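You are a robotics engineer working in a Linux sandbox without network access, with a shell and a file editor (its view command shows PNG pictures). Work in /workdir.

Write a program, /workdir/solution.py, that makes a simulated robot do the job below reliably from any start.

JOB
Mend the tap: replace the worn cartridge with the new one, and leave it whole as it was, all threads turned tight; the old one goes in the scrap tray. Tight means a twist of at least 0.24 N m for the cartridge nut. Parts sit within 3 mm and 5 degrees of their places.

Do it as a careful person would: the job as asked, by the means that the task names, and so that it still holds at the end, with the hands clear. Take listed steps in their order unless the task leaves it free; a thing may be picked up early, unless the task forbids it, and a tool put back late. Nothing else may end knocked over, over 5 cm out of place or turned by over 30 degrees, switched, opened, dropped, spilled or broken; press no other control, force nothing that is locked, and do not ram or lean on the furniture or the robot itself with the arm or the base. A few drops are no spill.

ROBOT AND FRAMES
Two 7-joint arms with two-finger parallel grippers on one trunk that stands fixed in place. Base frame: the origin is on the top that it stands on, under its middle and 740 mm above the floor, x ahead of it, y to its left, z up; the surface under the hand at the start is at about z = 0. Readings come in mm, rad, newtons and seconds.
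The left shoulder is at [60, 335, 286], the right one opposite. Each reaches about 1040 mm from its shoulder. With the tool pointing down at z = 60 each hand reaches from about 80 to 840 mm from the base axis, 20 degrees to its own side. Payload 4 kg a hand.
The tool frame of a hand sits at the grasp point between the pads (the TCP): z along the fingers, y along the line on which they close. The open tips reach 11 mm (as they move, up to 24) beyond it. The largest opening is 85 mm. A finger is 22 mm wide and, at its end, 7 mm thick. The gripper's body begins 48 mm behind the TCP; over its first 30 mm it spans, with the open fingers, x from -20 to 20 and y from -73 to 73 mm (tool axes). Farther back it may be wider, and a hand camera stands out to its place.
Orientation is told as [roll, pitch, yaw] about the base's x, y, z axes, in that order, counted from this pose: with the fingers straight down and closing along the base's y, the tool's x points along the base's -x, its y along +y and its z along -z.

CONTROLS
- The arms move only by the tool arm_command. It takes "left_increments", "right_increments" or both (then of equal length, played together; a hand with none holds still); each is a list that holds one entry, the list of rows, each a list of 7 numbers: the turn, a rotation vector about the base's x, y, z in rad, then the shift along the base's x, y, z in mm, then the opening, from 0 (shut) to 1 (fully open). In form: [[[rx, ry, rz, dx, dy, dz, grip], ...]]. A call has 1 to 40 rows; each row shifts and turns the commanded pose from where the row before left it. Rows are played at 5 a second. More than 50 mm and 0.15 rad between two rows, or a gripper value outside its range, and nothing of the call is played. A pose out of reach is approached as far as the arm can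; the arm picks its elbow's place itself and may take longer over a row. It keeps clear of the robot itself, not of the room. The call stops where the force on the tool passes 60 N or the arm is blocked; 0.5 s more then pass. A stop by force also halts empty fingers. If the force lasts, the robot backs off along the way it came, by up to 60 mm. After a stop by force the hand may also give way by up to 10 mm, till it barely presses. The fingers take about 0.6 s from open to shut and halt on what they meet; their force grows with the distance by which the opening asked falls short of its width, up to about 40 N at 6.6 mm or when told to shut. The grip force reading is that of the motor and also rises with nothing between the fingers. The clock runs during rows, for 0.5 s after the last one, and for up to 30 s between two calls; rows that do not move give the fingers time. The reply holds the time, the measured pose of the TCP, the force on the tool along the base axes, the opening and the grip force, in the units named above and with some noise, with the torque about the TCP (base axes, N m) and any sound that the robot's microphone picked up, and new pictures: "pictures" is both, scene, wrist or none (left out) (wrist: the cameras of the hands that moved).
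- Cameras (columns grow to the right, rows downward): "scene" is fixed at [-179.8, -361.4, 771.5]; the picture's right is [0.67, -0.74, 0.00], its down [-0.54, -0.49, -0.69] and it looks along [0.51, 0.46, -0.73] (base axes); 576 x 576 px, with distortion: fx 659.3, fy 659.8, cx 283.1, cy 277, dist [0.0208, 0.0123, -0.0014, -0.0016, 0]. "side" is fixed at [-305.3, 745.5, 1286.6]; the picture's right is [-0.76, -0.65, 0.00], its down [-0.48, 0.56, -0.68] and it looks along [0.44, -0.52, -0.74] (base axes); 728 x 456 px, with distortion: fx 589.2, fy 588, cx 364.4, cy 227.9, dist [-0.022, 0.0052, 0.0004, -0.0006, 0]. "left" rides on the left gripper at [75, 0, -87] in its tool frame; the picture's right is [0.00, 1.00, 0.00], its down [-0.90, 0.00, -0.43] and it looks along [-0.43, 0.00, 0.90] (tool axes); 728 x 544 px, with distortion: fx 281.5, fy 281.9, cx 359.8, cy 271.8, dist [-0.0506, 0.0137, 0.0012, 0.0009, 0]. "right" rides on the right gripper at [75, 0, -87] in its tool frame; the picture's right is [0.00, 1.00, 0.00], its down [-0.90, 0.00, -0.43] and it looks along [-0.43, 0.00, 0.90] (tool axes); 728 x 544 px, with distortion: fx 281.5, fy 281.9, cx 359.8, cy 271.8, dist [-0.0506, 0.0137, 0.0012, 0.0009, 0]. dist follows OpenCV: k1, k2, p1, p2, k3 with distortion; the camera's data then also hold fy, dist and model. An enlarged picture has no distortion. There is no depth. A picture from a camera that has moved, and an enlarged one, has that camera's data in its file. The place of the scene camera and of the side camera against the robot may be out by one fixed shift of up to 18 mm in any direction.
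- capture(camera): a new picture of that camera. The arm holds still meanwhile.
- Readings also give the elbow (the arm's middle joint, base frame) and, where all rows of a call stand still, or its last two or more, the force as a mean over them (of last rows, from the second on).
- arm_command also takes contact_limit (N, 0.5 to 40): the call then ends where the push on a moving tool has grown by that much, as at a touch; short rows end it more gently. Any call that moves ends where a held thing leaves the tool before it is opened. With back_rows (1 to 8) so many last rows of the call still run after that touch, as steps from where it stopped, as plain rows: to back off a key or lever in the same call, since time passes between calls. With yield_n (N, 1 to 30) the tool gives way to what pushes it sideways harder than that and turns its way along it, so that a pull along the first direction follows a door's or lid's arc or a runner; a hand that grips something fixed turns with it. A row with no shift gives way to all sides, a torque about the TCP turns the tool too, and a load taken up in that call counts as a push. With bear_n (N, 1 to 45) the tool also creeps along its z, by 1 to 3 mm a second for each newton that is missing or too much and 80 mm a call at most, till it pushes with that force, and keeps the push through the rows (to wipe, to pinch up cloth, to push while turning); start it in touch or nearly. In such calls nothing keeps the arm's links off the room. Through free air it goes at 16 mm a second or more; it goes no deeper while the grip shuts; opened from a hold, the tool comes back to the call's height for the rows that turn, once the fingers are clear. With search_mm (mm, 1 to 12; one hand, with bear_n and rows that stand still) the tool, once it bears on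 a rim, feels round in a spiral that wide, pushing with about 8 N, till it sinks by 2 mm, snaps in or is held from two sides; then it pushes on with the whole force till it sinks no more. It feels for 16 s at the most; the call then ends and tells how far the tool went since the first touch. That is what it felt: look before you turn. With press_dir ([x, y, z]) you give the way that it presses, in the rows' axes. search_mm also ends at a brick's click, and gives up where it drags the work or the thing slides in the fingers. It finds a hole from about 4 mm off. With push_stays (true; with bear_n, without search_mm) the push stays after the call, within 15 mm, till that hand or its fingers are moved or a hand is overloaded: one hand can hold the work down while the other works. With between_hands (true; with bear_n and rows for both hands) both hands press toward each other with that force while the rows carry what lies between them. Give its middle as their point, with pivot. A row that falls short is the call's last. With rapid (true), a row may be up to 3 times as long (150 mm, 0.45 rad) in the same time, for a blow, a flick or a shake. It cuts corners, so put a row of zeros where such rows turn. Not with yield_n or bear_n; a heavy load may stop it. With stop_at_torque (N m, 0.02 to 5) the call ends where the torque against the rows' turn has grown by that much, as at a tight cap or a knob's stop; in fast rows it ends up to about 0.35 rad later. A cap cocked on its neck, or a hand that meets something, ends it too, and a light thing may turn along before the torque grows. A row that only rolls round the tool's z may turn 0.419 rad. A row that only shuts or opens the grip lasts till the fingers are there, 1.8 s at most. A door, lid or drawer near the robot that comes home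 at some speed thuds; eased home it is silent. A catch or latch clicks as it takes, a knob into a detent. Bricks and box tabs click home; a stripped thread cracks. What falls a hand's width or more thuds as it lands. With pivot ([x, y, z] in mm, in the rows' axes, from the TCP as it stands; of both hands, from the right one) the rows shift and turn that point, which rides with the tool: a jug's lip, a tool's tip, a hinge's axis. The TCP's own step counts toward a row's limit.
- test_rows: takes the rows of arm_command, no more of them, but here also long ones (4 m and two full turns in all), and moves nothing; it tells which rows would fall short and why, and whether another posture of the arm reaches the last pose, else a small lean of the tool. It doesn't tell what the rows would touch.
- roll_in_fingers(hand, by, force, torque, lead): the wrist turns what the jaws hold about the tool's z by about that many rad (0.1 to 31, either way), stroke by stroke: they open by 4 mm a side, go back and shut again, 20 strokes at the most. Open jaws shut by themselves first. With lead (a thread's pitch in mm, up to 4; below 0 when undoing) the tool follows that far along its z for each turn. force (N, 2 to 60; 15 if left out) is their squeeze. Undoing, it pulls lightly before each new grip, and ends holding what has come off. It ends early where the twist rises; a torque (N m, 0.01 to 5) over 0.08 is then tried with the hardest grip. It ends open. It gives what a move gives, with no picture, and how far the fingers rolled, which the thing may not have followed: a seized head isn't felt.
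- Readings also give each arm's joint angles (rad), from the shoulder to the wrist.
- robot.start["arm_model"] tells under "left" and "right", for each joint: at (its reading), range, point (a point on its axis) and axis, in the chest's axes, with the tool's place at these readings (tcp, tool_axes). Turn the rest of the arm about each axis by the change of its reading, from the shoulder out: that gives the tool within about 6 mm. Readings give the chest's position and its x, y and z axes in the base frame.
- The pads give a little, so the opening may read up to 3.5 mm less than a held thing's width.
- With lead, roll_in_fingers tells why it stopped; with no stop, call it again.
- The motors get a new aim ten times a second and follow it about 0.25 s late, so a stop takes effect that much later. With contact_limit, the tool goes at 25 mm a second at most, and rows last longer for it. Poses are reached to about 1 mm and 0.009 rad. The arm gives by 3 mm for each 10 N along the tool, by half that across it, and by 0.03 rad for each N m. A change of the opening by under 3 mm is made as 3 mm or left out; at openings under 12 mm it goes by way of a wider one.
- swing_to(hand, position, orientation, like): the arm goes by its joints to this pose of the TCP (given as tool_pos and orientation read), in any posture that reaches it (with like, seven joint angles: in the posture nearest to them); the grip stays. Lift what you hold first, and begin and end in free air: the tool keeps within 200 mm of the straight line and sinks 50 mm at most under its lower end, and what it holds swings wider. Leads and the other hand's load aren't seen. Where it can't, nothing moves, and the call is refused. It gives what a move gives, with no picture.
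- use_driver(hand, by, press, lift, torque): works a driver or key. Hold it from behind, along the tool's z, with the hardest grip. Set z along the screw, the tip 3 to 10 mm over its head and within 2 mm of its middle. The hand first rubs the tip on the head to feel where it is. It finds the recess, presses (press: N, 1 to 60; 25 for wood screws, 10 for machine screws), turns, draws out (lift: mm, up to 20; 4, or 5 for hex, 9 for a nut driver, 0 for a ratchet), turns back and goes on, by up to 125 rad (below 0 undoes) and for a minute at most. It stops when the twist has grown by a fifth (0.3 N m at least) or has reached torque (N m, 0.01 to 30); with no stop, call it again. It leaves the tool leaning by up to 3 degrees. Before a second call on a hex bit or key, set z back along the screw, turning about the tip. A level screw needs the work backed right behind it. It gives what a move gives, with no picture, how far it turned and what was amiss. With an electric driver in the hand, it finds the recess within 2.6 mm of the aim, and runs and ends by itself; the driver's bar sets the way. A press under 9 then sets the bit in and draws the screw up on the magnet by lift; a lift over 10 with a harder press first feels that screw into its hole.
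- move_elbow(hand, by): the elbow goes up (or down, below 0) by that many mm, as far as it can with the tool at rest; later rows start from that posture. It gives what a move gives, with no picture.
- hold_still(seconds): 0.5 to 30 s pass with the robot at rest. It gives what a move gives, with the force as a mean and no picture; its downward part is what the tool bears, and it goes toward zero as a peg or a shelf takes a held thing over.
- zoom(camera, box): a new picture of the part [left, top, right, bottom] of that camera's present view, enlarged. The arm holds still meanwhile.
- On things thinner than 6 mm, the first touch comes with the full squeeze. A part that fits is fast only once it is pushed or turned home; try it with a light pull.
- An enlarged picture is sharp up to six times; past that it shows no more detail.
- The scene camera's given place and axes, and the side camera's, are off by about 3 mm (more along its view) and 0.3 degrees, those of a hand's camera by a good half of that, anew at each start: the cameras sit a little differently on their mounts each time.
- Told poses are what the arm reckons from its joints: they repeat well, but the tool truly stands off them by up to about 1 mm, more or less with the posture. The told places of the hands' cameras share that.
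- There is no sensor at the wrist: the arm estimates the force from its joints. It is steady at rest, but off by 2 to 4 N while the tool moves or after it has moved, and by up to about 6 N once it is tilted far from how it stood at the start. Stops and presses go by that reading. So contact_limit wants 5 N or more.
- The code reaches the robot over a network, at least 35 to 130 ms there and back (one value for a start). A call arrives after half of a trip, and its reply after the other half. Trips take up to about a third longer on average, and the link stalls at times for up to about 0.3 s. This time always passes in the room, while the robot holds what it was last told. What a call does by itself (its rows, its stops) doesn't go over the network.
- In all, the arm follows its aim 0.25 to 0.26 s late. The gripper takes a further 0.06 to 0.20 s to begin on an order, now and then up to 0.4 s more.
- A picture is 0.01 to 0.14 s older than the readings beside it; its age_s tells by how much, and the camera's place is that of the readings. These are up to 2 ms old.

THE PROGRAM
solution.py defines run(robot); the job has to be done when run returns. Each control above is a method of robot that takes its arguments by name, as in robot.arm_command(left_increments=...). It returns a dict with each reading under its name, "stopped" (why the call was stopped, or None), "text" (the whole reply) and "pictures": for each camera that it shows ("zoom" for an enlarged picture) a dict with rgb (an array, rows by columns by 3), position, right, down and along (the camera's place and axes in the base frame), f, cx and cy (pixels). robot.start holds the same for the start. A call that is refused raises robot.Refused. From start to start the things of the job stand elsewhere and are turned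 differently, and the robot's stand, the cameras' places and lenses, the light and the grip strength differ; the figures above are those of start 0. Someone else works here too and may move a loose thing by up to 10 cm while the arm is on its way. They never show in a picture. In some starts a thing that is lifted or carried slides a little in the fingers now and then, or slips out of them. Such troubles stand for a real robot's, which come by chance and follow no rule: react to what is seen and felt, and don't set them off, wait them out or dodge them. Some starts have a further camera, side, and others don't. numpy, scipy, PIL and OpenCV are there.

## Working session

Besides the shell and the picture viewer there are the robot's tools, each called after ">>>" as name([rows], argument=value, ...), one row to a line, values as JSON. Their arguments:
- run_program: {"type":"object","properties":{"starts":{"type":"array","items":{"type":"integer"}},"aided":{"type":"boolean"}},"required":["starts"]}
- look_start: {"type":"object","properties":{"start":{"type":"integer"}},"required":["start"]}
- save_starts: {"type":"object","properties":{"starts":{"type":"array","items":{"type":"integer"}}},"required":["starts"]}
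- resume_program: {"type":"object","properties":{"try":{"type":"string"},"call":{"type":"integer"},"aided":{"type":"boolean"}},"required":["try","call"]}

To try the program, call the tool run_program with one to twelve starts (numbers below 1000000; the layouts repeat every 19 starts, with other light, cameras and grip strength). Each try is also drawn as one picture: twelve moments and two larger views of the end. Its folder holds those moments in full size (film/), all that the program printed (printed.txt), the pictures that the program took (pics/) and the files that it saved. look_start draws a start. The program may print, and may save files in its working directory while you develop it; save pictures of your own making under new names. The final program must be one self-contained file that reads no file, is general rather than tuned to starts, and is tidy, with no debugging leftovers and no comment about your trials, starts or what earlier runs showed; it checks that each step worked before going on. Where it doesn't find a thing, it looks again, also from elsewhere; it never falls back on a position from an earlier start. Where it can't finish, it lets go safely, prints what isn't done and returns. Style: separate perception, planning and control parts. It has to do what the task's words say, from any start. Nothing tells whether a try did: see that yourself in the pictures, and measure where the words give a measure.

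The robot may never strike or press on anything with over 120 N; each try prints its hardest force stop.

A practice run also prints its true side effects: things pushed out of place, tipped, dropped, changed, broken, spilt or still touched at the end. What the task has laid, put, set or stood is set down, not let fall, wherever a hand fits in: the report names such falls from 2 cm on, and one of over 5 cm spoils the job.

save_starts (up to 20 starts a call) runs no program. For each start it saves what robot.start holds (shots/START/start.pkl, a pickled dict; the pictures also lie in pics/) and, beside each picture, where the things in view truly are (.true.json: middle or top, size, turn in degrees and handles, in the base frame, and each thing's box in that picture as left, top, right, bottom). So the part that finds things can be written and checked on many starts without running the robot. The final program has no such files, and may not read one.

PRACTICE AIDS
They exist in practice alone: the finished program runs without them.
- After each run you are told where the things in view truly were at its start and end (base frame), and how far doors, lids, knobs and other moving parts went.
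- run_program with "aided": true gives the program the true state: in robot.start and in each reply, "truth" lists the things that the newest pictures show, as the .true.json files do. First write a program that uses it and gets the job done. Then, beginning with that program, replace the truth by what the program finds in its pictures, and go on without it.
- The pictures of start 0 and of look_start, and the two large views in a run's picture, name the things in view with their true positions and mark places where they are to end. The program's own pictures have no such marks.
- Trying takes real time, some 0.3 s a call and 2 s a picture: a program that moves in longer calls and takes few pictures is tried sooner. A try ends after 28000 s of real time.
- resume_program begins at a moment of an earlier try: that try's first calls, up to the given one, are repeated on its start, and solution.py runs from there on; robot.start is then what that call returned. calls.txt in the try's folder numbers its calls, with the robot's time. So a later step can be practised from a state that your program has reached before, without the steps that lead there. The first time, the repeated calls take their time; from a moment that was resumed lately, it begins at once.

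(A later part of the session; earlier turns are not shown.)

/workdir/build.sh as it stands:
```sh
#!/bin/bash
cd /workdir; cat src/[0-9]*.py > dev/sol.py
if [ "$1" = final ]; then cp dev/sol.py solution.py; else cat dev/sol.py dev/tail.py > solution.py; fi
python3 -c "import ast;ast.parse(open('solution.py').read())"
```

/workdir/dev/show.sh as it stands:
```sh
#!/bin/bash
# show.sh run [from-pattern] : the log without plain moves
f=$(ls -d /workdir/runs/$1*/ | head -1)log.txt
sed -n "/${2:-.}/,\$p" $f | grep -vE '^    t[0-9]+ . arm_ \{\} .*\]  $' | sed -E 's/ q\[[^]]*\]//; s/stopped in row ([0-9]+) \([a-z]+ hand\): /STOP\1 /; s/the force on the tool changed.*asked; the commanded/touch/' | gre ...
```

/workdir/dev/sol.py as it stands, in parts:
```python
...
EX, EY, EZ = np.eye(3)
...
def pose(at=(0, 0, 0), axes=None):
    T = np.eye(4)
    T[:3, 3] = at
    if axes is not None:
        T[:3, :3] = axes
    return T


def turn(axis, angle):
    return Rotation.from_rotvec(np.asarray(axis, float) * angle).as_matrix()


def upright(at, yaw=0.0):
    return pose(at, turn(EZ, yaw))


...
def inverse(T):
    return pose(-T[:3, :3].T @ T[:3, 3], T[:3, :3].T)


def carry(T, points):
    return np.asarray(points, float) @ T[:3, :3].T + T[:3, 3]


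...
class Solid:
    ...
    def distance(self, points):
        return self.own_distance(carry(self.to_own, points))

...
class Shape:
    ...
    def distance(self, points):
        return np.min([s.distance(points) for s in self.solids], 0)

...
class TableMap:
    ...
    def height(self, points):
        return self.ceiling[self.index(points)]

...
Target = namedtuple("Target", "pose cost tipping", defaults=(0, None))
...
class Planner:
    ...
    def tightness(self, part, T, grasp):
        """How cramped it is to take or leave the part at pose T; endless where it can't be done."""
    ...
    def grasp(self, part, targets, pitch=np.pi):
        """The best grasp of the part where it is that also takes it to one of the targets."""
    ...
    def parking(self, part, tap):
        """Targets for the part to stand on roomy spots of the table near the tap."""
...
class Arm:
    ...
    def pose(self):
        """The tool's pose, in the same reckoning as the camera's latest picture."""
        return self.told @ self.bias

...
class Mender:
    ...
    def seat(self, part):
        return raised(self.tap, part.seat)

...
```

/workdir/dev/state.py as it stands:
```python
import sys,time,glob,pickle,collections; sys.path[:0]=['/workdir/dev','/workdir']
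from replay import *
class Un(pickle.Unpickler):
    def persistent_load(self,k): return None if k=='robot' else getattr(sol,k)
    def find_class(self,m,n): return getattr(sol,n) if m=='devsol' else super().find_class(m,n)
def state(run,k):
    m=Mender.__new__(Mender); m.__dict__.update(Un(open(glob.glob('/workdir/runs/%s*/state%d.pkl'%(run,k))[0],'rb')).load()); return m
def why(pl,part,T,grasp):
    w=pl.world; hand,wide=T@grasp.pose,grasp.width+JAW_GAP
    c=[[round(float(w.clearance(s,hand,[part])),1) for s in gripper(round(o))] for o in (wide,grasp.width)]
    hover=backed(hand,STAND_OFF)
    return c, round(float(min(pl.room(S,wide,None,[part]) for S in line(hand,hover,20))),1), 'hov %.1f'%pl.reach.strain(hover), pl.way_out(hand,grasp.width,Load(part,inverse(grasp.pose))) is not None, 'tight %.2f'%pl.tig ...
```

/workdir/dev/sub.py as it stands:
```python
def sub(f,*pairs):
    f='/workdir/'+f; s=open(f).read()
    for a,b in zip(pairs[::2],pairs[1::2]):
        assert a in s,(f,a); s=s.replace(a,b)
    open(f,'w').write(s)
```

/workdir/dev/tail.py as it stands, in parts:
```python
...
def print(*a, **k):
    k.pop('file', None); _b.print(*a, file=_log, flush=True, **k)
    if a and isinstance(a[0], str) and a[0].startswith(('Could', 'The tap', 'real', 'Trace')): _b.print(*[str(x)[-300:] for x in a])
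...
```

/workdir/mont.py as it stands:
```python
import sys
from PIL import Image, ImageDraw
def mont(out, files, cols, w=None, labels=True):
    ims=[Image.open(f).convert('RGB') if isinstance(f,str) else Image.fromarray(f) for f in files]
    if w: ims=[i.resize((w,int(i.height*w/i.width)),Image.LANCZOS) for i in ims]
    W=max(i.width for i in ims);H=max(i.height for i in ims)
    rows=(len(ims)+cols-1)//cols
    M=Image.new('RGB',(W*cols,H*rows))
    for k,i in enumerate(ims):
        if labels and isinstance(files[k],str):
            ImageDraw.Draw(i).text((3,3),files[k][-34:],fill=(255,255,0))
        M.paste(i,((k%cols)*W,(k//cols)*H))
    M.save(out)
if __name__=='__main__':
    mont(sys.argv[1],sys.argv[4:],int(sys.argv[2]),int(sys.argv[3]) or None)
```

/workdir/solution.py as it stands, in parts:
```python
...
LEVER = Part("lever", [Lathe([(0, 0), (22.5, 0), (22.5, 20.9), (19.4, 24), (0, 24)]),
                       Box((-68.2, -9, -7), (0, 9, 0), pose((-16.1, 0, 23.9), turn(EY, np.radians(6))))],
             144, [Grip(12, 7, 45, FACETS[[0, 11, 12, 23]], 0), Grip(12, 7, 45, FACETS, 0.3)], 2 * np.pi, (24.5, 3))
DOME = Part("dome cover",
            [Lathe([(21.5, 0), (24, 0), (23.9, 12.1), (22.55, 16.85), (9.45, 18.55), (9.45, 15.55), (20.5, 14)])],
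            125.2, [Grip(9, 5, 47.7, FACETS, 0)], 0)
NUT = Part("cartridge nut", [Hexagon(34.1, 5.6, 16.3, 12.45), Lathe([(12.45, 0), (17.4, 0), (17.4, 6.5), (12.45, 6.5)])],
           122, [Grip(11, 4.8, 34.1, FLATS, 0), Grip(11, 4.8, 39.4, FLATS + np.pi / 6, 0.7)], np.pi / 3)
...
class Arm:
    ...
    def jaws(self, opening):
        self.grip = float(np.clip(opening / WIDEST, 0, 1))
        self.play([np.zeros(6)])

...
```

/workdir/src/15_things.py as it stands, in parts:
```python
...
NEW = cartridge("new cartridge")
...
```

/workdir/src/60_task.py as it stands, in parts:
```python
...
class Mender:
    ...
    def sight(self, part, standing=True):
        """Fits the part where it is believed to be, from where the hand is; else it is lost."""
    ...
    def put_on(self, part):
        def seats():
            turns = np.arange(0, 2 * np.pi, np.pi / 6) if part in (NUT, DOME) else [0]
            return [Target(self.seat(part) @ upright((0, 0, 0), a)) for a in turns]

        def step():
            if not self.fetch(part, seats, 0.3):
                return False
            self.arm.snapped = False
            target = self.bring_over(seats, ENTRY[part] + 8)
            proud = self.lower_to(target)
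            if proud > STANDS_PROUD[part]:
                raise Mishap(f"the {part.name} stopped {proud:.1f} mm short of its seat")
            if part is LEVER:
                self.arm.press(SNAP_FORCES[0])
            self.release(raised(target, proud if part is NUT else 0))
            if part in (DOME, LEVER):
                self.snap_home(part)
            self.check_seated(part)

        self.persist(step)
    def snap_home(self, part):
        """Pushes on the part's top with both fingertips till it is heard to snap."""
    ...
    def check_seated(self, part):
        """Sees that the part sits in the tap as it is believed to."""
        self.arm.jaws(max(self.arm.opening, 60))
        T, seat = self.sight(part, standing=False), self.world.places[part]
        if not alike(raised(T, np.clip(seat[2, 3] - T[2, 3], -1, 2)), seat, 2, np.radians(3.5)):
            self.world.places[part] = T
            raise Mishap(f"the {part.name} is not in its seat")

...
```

```bash
cd /workdir; nproc; cat > /tmp/mc.py <<'EOF'
import sys; sys.path.insert(0,'/workdir/dev')
from state import *
from multiprocessing import Pool
def job(a):
    run,seed=a; rng=np.random.default_rng(seed)
    m=state(run,4); pl=m.planner; T0=m.world.places[NEW]; out=[]
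    for k in range(12):
        while True:
            d=rng.uniform(30,100); a=rng.uniform(0,7); at=carry(T0,NEW.pivot)[:2]+d*np.array([np.cos(a),np.sin(a)])
            if k%2: 
                ax=turn(EZ,rng.uniform(0,7))@turn(EY,np.pi/2)@turn(EZ,rng.uniform(0,7)); T=pose(np.r_[at,17.5]-ax@NEW.pivot,ax)
            else: T=upright(np.r_[at,0],rng.uniform(0,7))
            pts=carry(T,NEW.skin); top=pts.copy(); top[:,2]=25
            if m.world.distance(pts,[NEW]).min()>3 and m.world.distance(top,[NEW]).min()>3 and m.world.table.height(pts).max()<100: break
        m.world.places[NEW]=T; t0=time.time()
        g=pl.grasp(NEW,[Target(m.seat(NEW))],0.3); how='direct'
        if not g: g=pl.grasp(NEW,pl.parking(NEW,m.tap)); how='park' if g else 'NONE'
        loc=carry(inverse(m.tap),carry(T,NEW.pivot))
        out.append((run,'lying' if k%2 else 'stand',how,loc.round(),round(time.time()-t0,1),g and (g.width,round(np.degrees(g.pitch)),g.gap,round(float(pl.tightness(NEW,T,g)),1))))
    return out
with Pool(4) as p:
    R=sum(p.map(job,[(r,s) for r in ('024_start8','024_start17','024_start3','024_start12') for s in range(3)]),[])
print(collections.Counter((r[0],r[1],r[2]) for r in R))
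for r in R:
    if r[2]=='NONE' or r[5][3]>1.5: print(r)
print(max(r[4] for r in R))
EOF
OMP_NUM_THREADS=1 python3 /tmp/mc.py
```

```text
2
Counter({('024_start3', 'stand', 'direct'): 18, ('024_start3', 'lying', 'park'): 18, ('024_start12', 'stand', 'direct'): 18, ('024_start8', 'stand', 'direct'): 16, ('024_start12', 'lying', 'park'): 16, ('024_start17', 'lying', 'NONE'): 13, ('024_start8', 'lying', 'NONE'): 11, ('024_start17', 'stand', 'direct'): 11, ('024_start8', 'lying', 'park'): 7, ('024_start17', 'stand', 'NONE'): 5, ('024_start17', 'lying', 'park'): 5, ('024_start17', 'stand', 'park'): 2, ('024_start12', 'lying', 'NONE'): 2, ('024_start8', 'stand', 'park'): 1, ('024_start8', 'stand', 'NONE'): 1})
('024_start8', 'lying', 'NONE', array([ 160., -115.,   18.]), 1.9, None)
('024_start8', 'lying', 'NONE', array([ 224., -142.,   18.]), 1.8, None)
('024_start8', 'stand', 'NONE', array([129., -99.,  36.]), 13.4, None)
('024_start8', 'lying', 'NONE', array([ 128., -100.,   18.]), 2.5, None)
('024_start8', 'lying', 'NONE', array([ 251., -187.,   18.]), 1.0, None)
('024_start8', 'stand', 'direct', array([208., -64.,  36.]), 4.3, (24, 15, 16, 1.8))
('024_start8', 'lying', 'NONE', array([184., -88.,  18.]), 1.7, None)
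('024_start8', 'lying', 'NONE', array([ 202., -137.,   18.]), 1.7, None)
('024_start8', 'lying', 'NONE', array([144., -80.,  18.]), 2.1, None)
('024_start8', 'lying', 'NONE', array([ 211., -102.,   18.]), 2.0, None)
('024_start8', 'lying', 'NONE', array([ 231., -209.,   18.]), 3.2, None)
('024_start8', 'lying', 'NONE', array([118., -97.,  18.]), 2.1, None)
('024_start8', 'lying', 'NONE', array([ 145., -107.,   18.]), 1.8, None)
('024_start17', 'stand', 'direct', array([147., -57.,  36.]), 6.3, (24, 0, 16, 1.8))
('024_start17', 'lying', 'NONE', array([ 149., -106.,   18.]), 2.7, None)
('024_start17', 'stand', 'NONE', array([208., -38.,  36.]), 12.5, None)
('024_start17', 'lying', 'NONE', array([134., -69.,  18.]), 2.5, None)
('024_start17', 'lying', 'NONE', array([147.,   7.,  18.]), 2.2, None)
('024_start17', 'lying', 'NONE', array([156., -13.,  18.]), 2.8, None)
('024_start17', 'stand', 'NONE', array([146., -81.,  36.]), 14.7, None)
('024_start17', 'lying', 'NONE', array([174.,  -4.,  18.]), 2.6, None)
('024_start17', 'stand', 'NONE', array([170., -95.,  36.]), 12.7, None)
('024_start17', 'lying', 'NONE', array([165., -58.,  18.]), 2.5, None)
('024_start17', 'lying', 'NONE', array([177., -94.,  18.]), 1.7, None)
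('024_start17', 'lying', 'NONE', array([210., -53.,  18.]), 2.0, None)
('024_start17', 'stand', 'NONE', array([115., -70.,  36.]), 10.3, None)
('024_start17', 'lying', 'NONE', array([197., -28.,  18.]), 0.6, None)
('024_start17', 'stand', 'direct', array([161., -23.,  36.]), 5.4, (9, 15, 16, 2.7))
('024_start17', 'lying', 'NONE', array([187., -42.,  18.]), 1.1, None)
('024_start17', 'lying', 'NONE', array([ 126., -131.,   18.]), 1.5, None)
('024_start17', 'lying', 'NONE', array([184., -21.,  18.]), 1.2, None)
('024_start17', 'stand', 'NONE', array([126., -85.,  36.]), 16.5, None)
('024_start17', 'lying', 'NONE', array([156., -25.,  18.]), 2.7, None)
('024_start12', 'lying', 'NONE', array([   5., -135.,   18.]), 2.1, None)
('024_start12', 'lying', 'NONE', array([  20., -249.,   18.]), 1.4, None)
16.5
```

```bash
cd /workdir; ls shots/17/pics shots/17 runs/024_start17* | head -60; python3 mont.py m.png 2 750 shots/17/pics/*scene.png shots/17/pics/*right.png shots/8/pics/*scene.png runs/024_start17*/map.png
```

```text
runs/024_start17:
calls.txt
f01.pkl
f01_anyhow_NEW.jpg
f02.pkl
f02_standing_LEVER.jpg
f03.pkl
f03_held_LEVER.jpg
f04.pkl
f04_held_LEVER.jpg
f05.pkl
f05_standing_LEVER.jpg
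f06.pkl
f06_standing_DOME.jpg
f07.pkl
f07_held_DOME.jpg
f08.pkl
f08_held_DOME.jpg
f09.pkl
f09_standing_DOME.jpg
f10.pkl
f10_standing_NUT.jpg
f11.pkl
f11_held_NUT.jpg
f12.pkl
f12_held_NUT.jpg
f13.pkl
f13_standing_NUT.jpg
f14.pkl
f14_standing_WORN.jpg
f15.pkl
f15_held_WORN.jpg
f16.pkl
f16_held_WORN.jpg
f17.pkl
f17_standing_WORN.jpg
film
film.png
log.txt
map.png
pics
printed.txt
solution.py
state0.pkl
state1.pkl
state2.pkl
state3.pkl
state4.pkl

shots/17:
pics
start.pkl

shots/17/pics:
000_left.json
000_left.png
000_left.true.json
000_right.json
000_right.png
000_right.true.json
```

View /workdir/m.png

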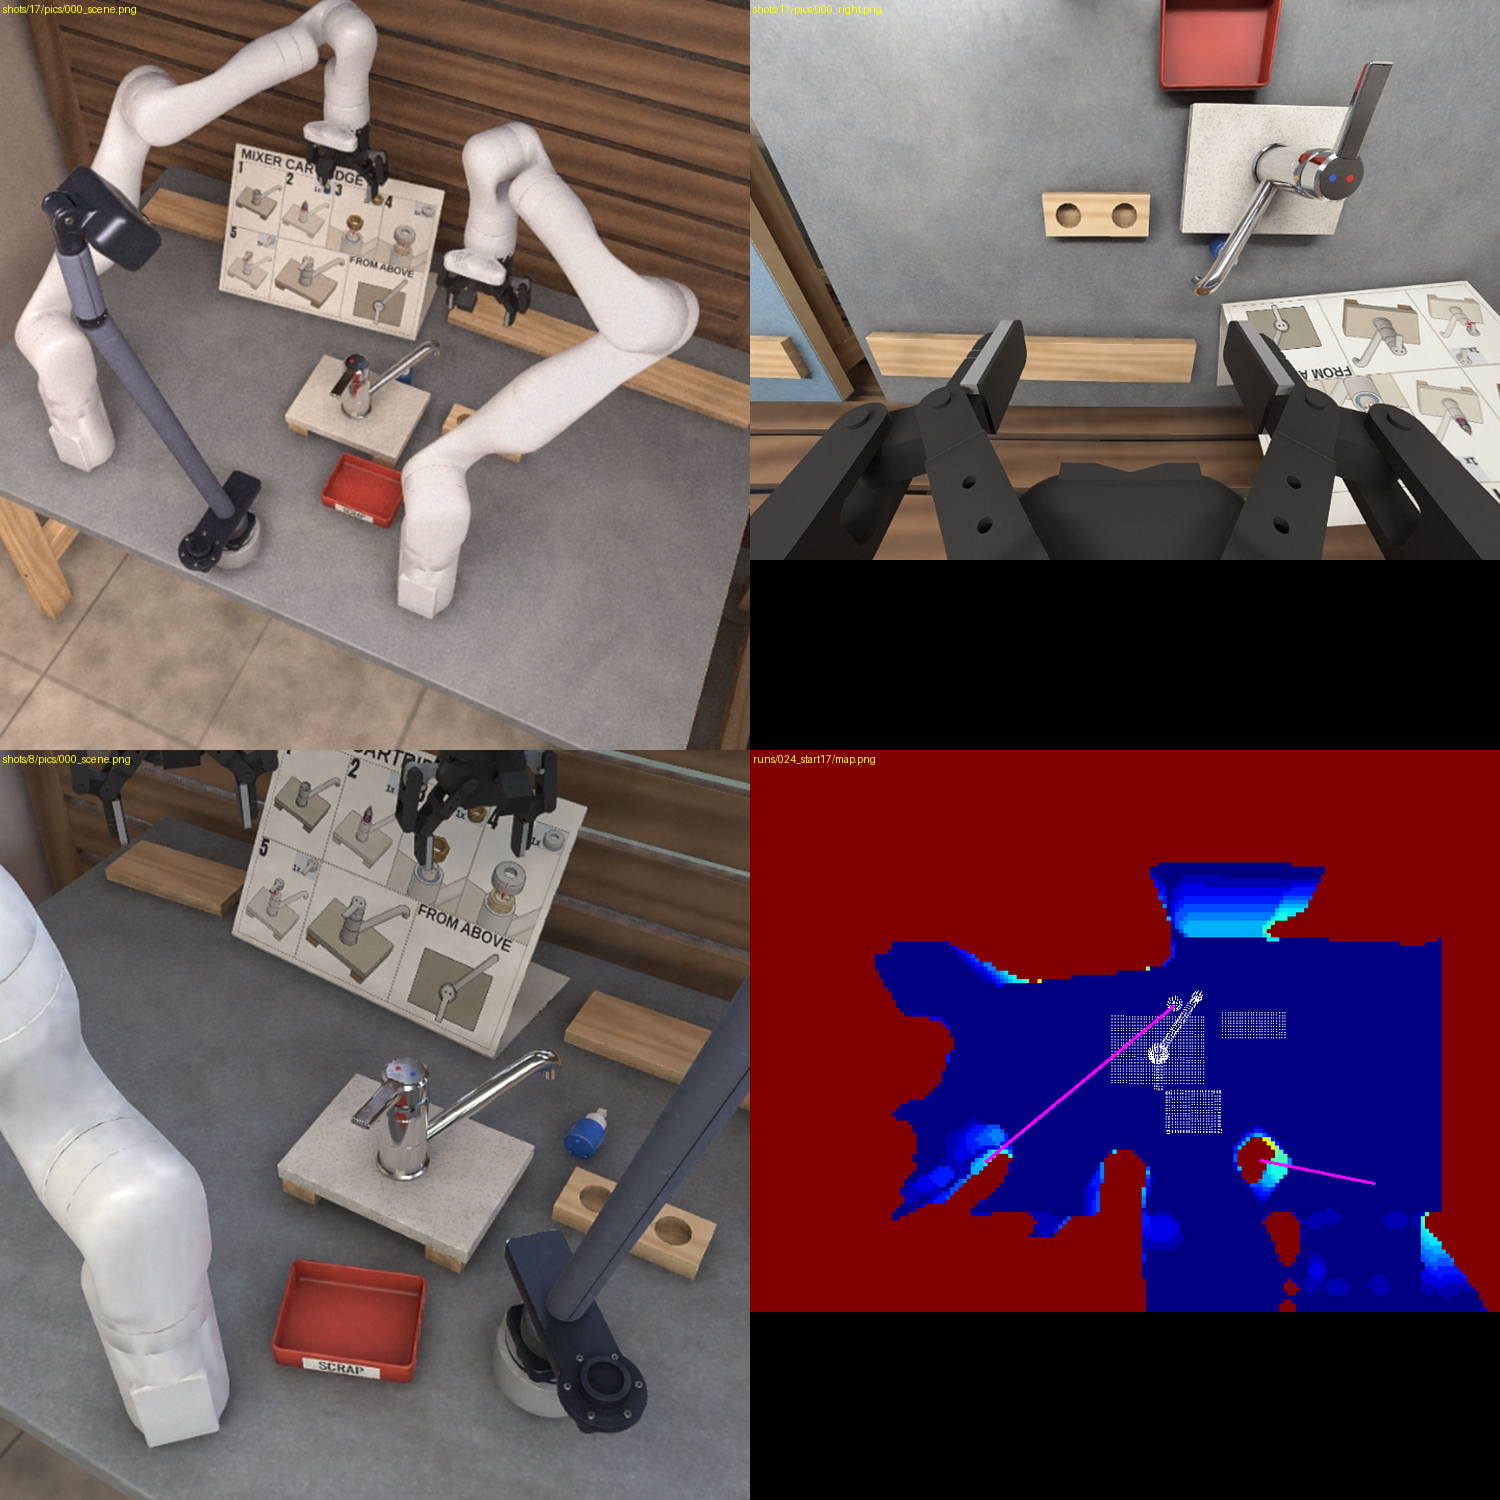

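```bash
cd /workdir; cat > /tmp/e.py <<'EOF'
import sys; sys.path.insert(0,'/workdir/dev')
from sub import sub
sub('src/60_task.py',
'''        """Sees that the part sits in the tap as it is believed to."""
        self.arm.jaws(max(self.arm.opening, 60))
        T, seat = self.sight(part, standing=False), self.world.places[part]
''','''        """Sees that the part sits in the tap as it is believed to. What has snapped home is level."""
        self.arm.jaws(max(self.arm.opening, 60))
        T, seat = self.sight(part, standing=self.arm.snapped), self.world.places[part]
''',
'''            turns = np.arange(0, 2 * np.pi, np.pi / 6) if part in (NUT, DOME) else [0]
            return [Target(self.seat(part) @ upright((0, 0, 0), a)) for a in turns]
''','''            turns = np.arange(0, 2 * np.pi, np.pi / 6) if part in (NUT, DOME) else [0]
            return [Target(self.seat(part) @ upright((0, 0, 0), a), 0.5 * (a > 0)) for a in turns]
''',
'''            if part in (DOME, LEVER):
                self.snap_home(part)
            self.check_seated(part)
''','''            if part in (DOME, LEVER):
                self.snap_home(part)
            self.check_seated(part)
''')
sub('src/60_task.py','''standing=self.arm.snapped)''','''standing=part in (DOME, LEVER))''')
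EOF
python3 /tmp/e.py; ./build.sh; grep -n "RESUME =" solution.py
```

```text
2088:RESUME = None
```

>>> run_program(starts=[8,17,5,6,7,9])

```text
start 8: the program ran to its end; ended at 327 s after 219 calls; force stops 0; side effects: none; picture: runs/025_start8/film.png
truly, at the start (base frame, mm): new cartridge middle [250.0, -147.0, 17.0], turned -138.0 degrees; dome cover middle [240.0, 71.0, 134.0], turned -135.0 degrees; tap lever middle [218.0, 93.0, 160.0], turned -135.0 degrees; scrap top [84.0, 164.0, 4.0], turned -114.0 degrees; leaflet middle [623.0, -31.0, 133.0], turned -141.0 degrees
truly, at the end (base frame, mm): new cartridge middle [316.0, -100.0, 18.0], turned 160.0 degrees; cartridge nut middle [221.0, 232.0, 8.0], turned -150.0 degrees; dome cover middle [-80.0, 132.0, 9.0], turned -120.0 degrees; tap lever middle [477.0, 119.0, 16.0], turned 150.0 degrees; worn cartridge middle [96.0, 162.0, 38.0], turned -116.0 degrees; scrap top [84.0, 164.0, 4.0], turned -114.0 degrees; scrap tray middle [84.0, 164.0, 15.0], turned -114.0 degrees; leaflet middle [623.0, -31.0, 133.0], turned -141.0 degrees; pine offcut middle [226.0, -424.0, 10.0], turned -136.0 degrees
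Could not put in the new cartridge: there is no way to take hold of the new cartridge.
real 582s cpu 41s calls 147

start 17: the program ran to its end; ended at 531 s after 328 calls; force stops 0; side effects: none; picture: runs/025_start17/film.png
truly, at the start (base frame, mm): new cartridge middle [441.0, -120.0, 34.0], turned -93.0 degrees; dome cover middle [320.0, -80.0, 134.0], turned -90.0 degrees; tap lever middle [289.0, -80.0, 160.0], turned -90.0 degrees; scrap top [181.0, -165.0, 4.0], turned -88.0 degrees; leaflet middle [616.0, 118.0, 133.0], turned -84.0 degrees; scrap tray middle [181.0, -165.0, 15.0], turned -88.0 degrees
truly, at the end (base frame, mm): new cartridge middle [320.0, -80.0, 121.0], turned -89.0 degrees; dome cover middle [320.0, -80.0, 134.0], turned -90.0 degrees; tap lever middle [289.0, -80.0, 160.0], turned -90.0 degrees; worn cartridge middle [181.0, -165.0, 38.0], turned -135.0 degrees; scrap top [181.0, -165.0, 4.0], turned -88.0 degrees; scrap tray middle [181.0, -165.0, 15.0], turned -88.0 degrees; leaflet middle [616.0, 118.0, 133.0], turned -84.0 degrees
The tap is mended.
real 925s cpu 31s calls 237

start 5: the program ran to its end; ended at 485 s after 287 calls; force stops 0; side effects: none; picture: runs/025_start5/film.png
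truly, at the start (base frame, mm): new cartridge middle [339.0, -117.0, 34.0], turned 54.0 degrees; dome cover middle [320.0, 20.0, 134.0], turned -90.0 degrees; tap lever middle [289.0, 20.0, 160.0], turned -90.0 degrees; scrap top [149.0, -21.0, 4.0], turned -72.0 degrees; leaflet middle [575.0, 222.0, 133.0], turned -98.0 degrees
truly, at the end (base frame, mm): new cartridge middle [320.0, 20.0, 121.0], turned -91.0 degrees; cartridge nut middle [320.0, 20.0, 130.0], turned -116.0 degrees; dome cover middle [320.0, 20.0, 134.0], turned -89.0 degrees; tap lever middle [289.0, 20.0, 160.0], turned -90.0 degrees; worn cartridge middle [148.0, -22.0, 38.0], turned -118.0 degrees; scrap top [149.0, -21.0, 4.0], turned -72.0 degrees; scrap tray middle [149.0, -21.0, 15.0], turned -72.0 degrees; leaflet middle [575.0, 222.0, 133.0], turned -98.0 degrees
The tap is mended.
real 820s cpu 32s calls 205

start 6: the program ran to its end; ended at 450 s after 282 calls; force stops 0; side effects: none; picture: runs/025_start6/film.png
truly, at the start (base frame, mm): new cartridge middle [272.0, -8.0, 34.0], turned -170.0 degrees; dome cover middle [320.0, 120.0, 134.0], turned -90.0 degrees; tap lever middle [289.0, 120.0, 160.0], turned -90.0 degrees; scrap top [194.0, -139.0, 4.0], turned -63.0 degrees; scrap tray middle [194.0, -139.0, 15.0], turned -63.0 degrees; leaflet middle [563.0, 340.0, 133.0], turned -83.0 degrees
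truly, at the end (base frame, mm): new cartridge middle [320.0, 120.0, 121.0], turned -91.0 degrees; cartridge nut middle [320.0, 120.0, 130.0], turned -114.0 degrees; dome cover middle [320.0, 120.0, 134.0], turned -90.0 degrees; tap lever middle [289.0, 120.0, 160.0], turned -89.0 degrees; worn cartridge middle [196.0, -140.0, 38.0], turned -104.0 degrees; scrap top [194.0, -139.0, 4.0], turned -63.0 degrees; leaflet middle [563.0, 340.0, 133.0], turned -83.0 degrees; scrap tray middle [194.0, -139.0, 15.0], turned -63.0 degrees
The tap is mended.
real 822s cpu 25s calls 200

start 7: the program ran to its end; ended at 459 s after 287 calls; force stops 0; side effects: none; picture: runs/025_start7/film.png
truly, at the start (base frame, mm): new cartridge middle [526.0, -124.0, 34.0], turned 44.0 degrees; dome cover middle [320.0, 120.0, 134.0], turned -90.0 degrees; tap lever middle [289.0, 120.0, 160.0], turned -90.0 degrees; scrap top [163.0, -150.0, 4.0], turned -78.0 degrees; pine offcut middle [660.0, -240.0, 10.0], turned -91.0 degrees; scrap tray middle [163.0, -150.0, 15.0], turned -78.0 degrees
truly, at the end (base frame, mm): new cartridge middle [320.0, 120.0, 121.0], turned -91.0 degrees; cartridge nut middle [320.0, 120.0, 130.0], turned -116.0 degrees; dome cover middle [320.0, 120.0, 134.0], turned -94.0 degrees; tap lever middle [289.0, 120.0, 160.0], turned -90.0 degrees; worn cartridge middle [164.0, -150.0, 38.0], turned -118.0 degrees; scrap top [163.0, -150.0, 4.0], turned -78.0 degrees; scrap tray middle [163.0, -150.0, 15.0], turned -78.0 degrees; leaflet middle [624.0, 337.0, 133.0], turned -102.0 degrees
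The tap is mended.
real 828s cpu 28s calls 203

start 9: the program ran to its end; ended at 606 s after 354 calls; force stops 0; side effects: none; picture: runs/025_start9/film.png
truly, at the start (base frame, mm): new cartridge middle [217.0, -106.0, 34.0], turned -130.0 degrees; dome cover middle [320.0, -80.0, 134.0], turned -90.0 degrees; tap lever middle [289.0, -80.0, 160.0], turned -90.0 degrees; scrap top [69.0, -157.0, 4.0], turned -101.0 degrees; leaflet middle [632.0, 102.0, 133.0], turned -99.0 degrees
truly, at the end (base frame, mm): new cartridge middle [320.0, -80.0, 121.0], turned -89.0 degrees; cartridge nut middle [320.0, -80.0, 130.0], turned -171.0 degrees; dome cover middle [320.0, -80.0, 134.0], turned -91.0 degrees; tap lever middle [289.0, -80.0, 160.0], turned -89.0 degrees; worn cartridge middle [70.0, -158.0, 38.0], turned -103.0 degrees; scrap top [69.0, -157.0, 4.0], turned -101.0 degrees; scrap tray middle [69.0, -157.0, 15.0], turned -101.0 degrees; leaflet middle [632.0, 102.0, 133.0], turned -99.0 degrees
The tap is mended.
real 1025s cpu 111s calls 231
```

```bash
cd /workdir; dev/show.sh 025_start8 "step 4 done" 200; echo; grep -nE "Trying|Letting|==|grasp" runs/025_start9/log.txt | cut -c1-200
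```

```text
== step 4 done (put the worn cartridge in the scrap tray) call 169 t=237
  grasp ('NEW', None) [0.1s]
  grasp ('NEW', ('w24 p90 c0.5', '(260.45 -157.00 36.64|y-47.7 t2.3)')) [2.1s]
    t244 r arm_ {} (261.62 -140.02 190.85|y-49.3 t1.9) w40.3 F[0.7 2.6 0.5] STOP15 the arm was blocked (upper arm on something outside); the commanded  ['the right upper arm leant on something, up to 
Trying again: STOP15 the arm was blocked (upper arm on something outside); the commanded pose is now the measured one.
    t245 r arm_ {} (261.72 -140.02 190.85|y-49.3 t1.9) w48.4 F[0.6 2.6 0.2]  ['hardest press of base, trunk or arm so far: 48 N']
    t247 r arm_ {} (262.82 -139.22 251.25|y-49.3 t1.8) w48.4 F[-1.7  1.2 -0.3]  ['hardest press of base, trunk or arm so far: 48 N']
  grasp ('NEW', None) [0.0s]
  grasp ('NEW', ('w24 p90 c0.5', '(260.45 -157.00 36.64|y-47.7 t2.3)')) [2.1s]
    t251 r arm_ {} (265.41 -156.71 175.95|y-48.2 t177.3) w48.4 F[-1.5  1.  -0.3] STOP7 the arm was blocked (upper arm on something outside); the commanded p ['the right upper arm leant on something, u
Trying again: STOP7 the arm was blocked (upper arm on something outside); the commanded pose is now the measured one.
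    t252 r arm_ {} (264.41 -155.11 176.35|y-47.8 t2.1) w56.4 F[-1.2  1.2 -0.4]  ['the right upper arm leant on something, up to 23 N', 'hardest press of base, trunk or arm so far: 68 N']
    t254 r arm_ {} (266.41 -155.31 236.65|y-48.2 t2.3) w56.4 F[-0.6  0.1  0.3]  ['the right upper arm leant on something, up to 28 N', 'hardest press of base, trunk or arm so far: 68 N']
  grasp ('NEW', None) [0.0s]
  grasp ('NEW', ('w24 p90 c0.5', '(260.45 -157.00 36.64|y-47.7 t2.3)')) [2.2s]
    t258 r arm_ {} (267.41 -156.81 153.45|y-48.2 t2.3) w56.4 F[ 0.1  1.6 -1.2] STOP7 the arm was blocked (upper arm on something outside); the commanded p ['the right upper arm leant on something, up 
Trying again: STOP7 the arm was blocked (upper arm on something outside); the commanded pose is now the measured one.
    t260 r arm_ {} (267.41 -156.81 153.45|y-48.2 t2.3) w64.5 F[ 0.2  1.7 -1.2]  ['hardest press of base, trunk or arm so far: 73 N']
    t261 r arm_ {} (268.11 -155.11 213.55|y-48.2 t2.2) w64.5 F[ 0.9  1.7 -0.4]  ['hardest press of base, trunk or arm so far: 73 N']
  grasp ('NEW', None) [0.0s]
  grasp ('NEW', ('w24 p90 c0.5', '(260.45 -157.00 36.64|y-47.7 t2.3)')) [1.9s]
    t265 r arm_ {} (262.42 -154.92 96.95|y-47.7 t177.4) w64.5 F[-1.2  2.3  0.7]  ['hardest press of base, trunk or arm so far: 73 N']
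    t266 r arm_ {} (262.22 -155.22 97.05|y-47.7 t2.5) w40.3 F[ 0.   1.4 -0.5]  ['hardest press of base, trunk or arm so far: 73 N']
  #18 near NEW (227.84 -122.11 13.58|y-47.9 t89.6) s=0.62  [0.1s]
    t268 r arm_ {} (262.97 -156.60 65.06|y-47.7 t177.3) w40.3 F[ 0.6 -0.2 -0.7]  ['hardest press of base, trunk or arm so far: 73 N']
    t270 r arm_ {'contact_limit': 9} (261.67 -157.10 34.16|y-47.7 t176.7) w40.3 F[-0.6  2.4 -0.6]  ['hardest press of base, trunk or arm so far: 73 N']
    t271 r arm_ {} (261.37 -157.89 33.96|y-48.2 t176.9) w40.3 F[-0.5  0.7 -0.8]  ['hardest press of base, trunk or arm so far: 73 N']
    t271 r arm_ {} (261.57 -157.20 34.06|y-47.7 t2.5) w40.3 F[-0.7  2.1  0.4]  ['hardest press of base, trunk or arm so far: 73 N']
    t272 r arm_ {} (261.56 -157.20 33.96|y-47.7 t2.5) w23.7 F[-0.8  1.8  0.5]  ['hardest press of base, trunk or arm so far: 73 N']
    t275 r arm_ {} (261.46 -157.80 93.46|y-47.7 t2.5) w23.7 F[ 0.   2.1 -1.5]  ['hardest press of base, trunk or arm so far: 73 N']
  #19 held NEW (228.80 -123.89 73.97|y-46.9 t92.6) s=0.63 moved [-1.33 -0.13  0.92] [ 0.03  3.06 -0.57] [0.2s]
    t282 r arm_ {} (341.12 -36.50 95.06|y-112.3 t128.3) w23.7 F[ 2.4  1.5 -0.8]  ['hardest press of base, trunk or arm so far: 73 N']
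    t284 r arm_ {} (324.22 -80.40 70.66|y-112.3 t128.5) w23.7 F[ 0.3  0.9 -0.7]  ['hardest press of base, trunk or arm so far: 73 N']
  #20 held NEW (329.38 -67.49 21.20|y-118.0 t41.4) s=0.66 moved [-0.12 -0.03  0.17] [ 0.   -0.15  0.13] [0.2s]
    t287 r arm_ {'contact_limit': 6} (324.19 -80.35 55.56|y-112.7 t128.4) w23.7 F[0.3 1.7 0.1]  ['hardest press of base, trunk or arm so far: 73 N']
  lower_to -2.70 (329.28 -67.01 6.49|y-118.4 t41.3) [3.0s]
    t288 r arm_ {} (324.19 -80.35 55.46|y-112.6 t128.5) w40.0 F[ 0.3  1.7 -0.6]  ['hardest press of base, trunk or arm so far: 73 N']
    t289 r arm_ {} (341.89 -37.85 92.76|y-112.5 t128.6) w40.0 F[ 0.7  0.9 -2.1]  ['hardest press of base, trunk or arm so far: 73 N']
    t290 r arm_ {} (341.69 -37.95 92.36|y-112.6 t128.6) w85.0 F[ 1.1  0.9 -1.8]  ['hardest press of base, trunk or arm so far: 73 N']
    t295 r arm_ {} (260.00 -89.13 144.76|y-128.6 t0.3) w85.0 F[-1.6  1.   0.8]  ['hardest press of base, trunk or arm so far: 73 N']
    t302 r arm_ {} (240.54 70.36 330.40|y23.6 t0.1) w85.0 F[ 0.1  1.8 -0.5]  ['hardest press of base, trunk or arm so far: 73 N']
    t307 r arm_ {} (240.58 71.02 330.15|y-113.5 t0.1) w85.0 F[-0.7  0.2  0.5]  ['hardest press of base, trunk or arm so far: 73 N']
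    t312 r arm_ {} (240.53 70.06 330.17|y108.7 t0.0) w85.0 F[-1.9  1.6  0.5]  ['hardest press of base, trunk or arm so far: 73 N']
    t315 r arm_ {} (260.71 -84.87 144.55|y116.8 t0.2) w85.0 F[-1.2  0.2  0.1]  ['hardest press of base, trunk or arm so far: 73 N']
    t320 r arm_ {} (261.32 -84.64 144.97|y-127.9 t0.0) w85.0 F[-0.1  0.6  1.4]  ['hardest press of base, trunk or arm so far: 73 N']
  #21 anyhow NEW (328.03 -67.38 18.88|y-109.8 t92.4) s=0.58  [2.6s]
  grasp ('NEW', None) [0.0s]
  grasp ('NEW', None) [1.2s]
Could not put in the new cartridge: there is no way to take hold of the new cartridge.
Not done: put in the new cartridge; screw the nut tight; push on the dome cover; push on the lever.
    t327 r arm_ {} (261.07 -85.02 300.47|y-128.0 t0.0) w85.0 F[ 0.2  2.5 -0.6]  ['hardest press of base, trunk or arm so far: 73 N']
real 582s cpu 41s calls 147

24:== step 0 done (find the tap, the tray and the new cartridge) call 48 t=49
26:  grasp ('LEVER', ('w45 p0 c0.0', '(321.42 -81.29 170.79|y172.6 t0.0)')) [0.1s]
34:Trying again: stopped in row 9 (left hand): the held thing left the tool; the commanded pose is now the measured one.
36:Letting go where it is: the lever has slipped out of the fingers.
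52:== step 1 done (take off the lever) call 88 t=148
54:  grasp ('DOME', ('w48 p0 c0.0', '(321.42 -81.29 150.56|y127.6 t0.0)')) [0.4s]
75:== step 2 done (take off the dome cover) call 108 t=174
77:  grasp ('NUT', ('w34 p0 c0.0', '(321.42 -81.29 151.37|y120.1 t0.0)')) [0.2s]
143:== step 3 done (unscrew the nut) call 173 t=271
144:  grasp ('WORN', ('w24 p0 c0.0', '(321.42 -81.29 151.95|y127.6 t0.0)')) [0.4s]
168:== step 4 done (put the worn cartridge in the scrap tray) call 201 t=302
169:  grasp ('NEW', ('w24 p0 c0.0', '(218.96 -106.99 64.95|y103.6 t0.0)')) [0.2s]
173:  grasp ('NEW', ('w24 p0 c0.0', '(223.35 -118.91 64.95|y112.1 t0.0)')) [0.1s]
195:== step 5 done (put in the new cartridge) call 227 t=331
196:  grasp ('NUT', ('w34 p0 c0.0', '(441.19 97.99 29.37|y59.8 t0.0)')) [0.1s]
200:Trying again: the cartridge nut is not where it was.
216:  grasp ('NUT', ('w34 p0 c0.0', '(367.03 72.09 29.37|y117.6 t0.0)')) [0.1s]
238:  grasp ('NUT', ('w34 p0 c0.0', '(321.42 -81.29 154.14|y120.1 t0.0)')) [0.2s]
253:== step 6 done (screw the nut tight) call 299 t=527
254:  grasp ('DOME', ('w48 p0 c0.0', '(342.09 118.44 25.36|y-172.5 t0.0)')) [0.5s]
282:== step 7 done (push on the dome cover) call 328 t=569
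283:  grasp ('LEVER', ('w45 p0 c0.0', '(192.59 -38.64 26.79|y63.0 t0.0)')) [0.1s]
308:== step 8 done (push on the lever) call 353 t=603
```

View /workdir/runs/025_start8/film.png

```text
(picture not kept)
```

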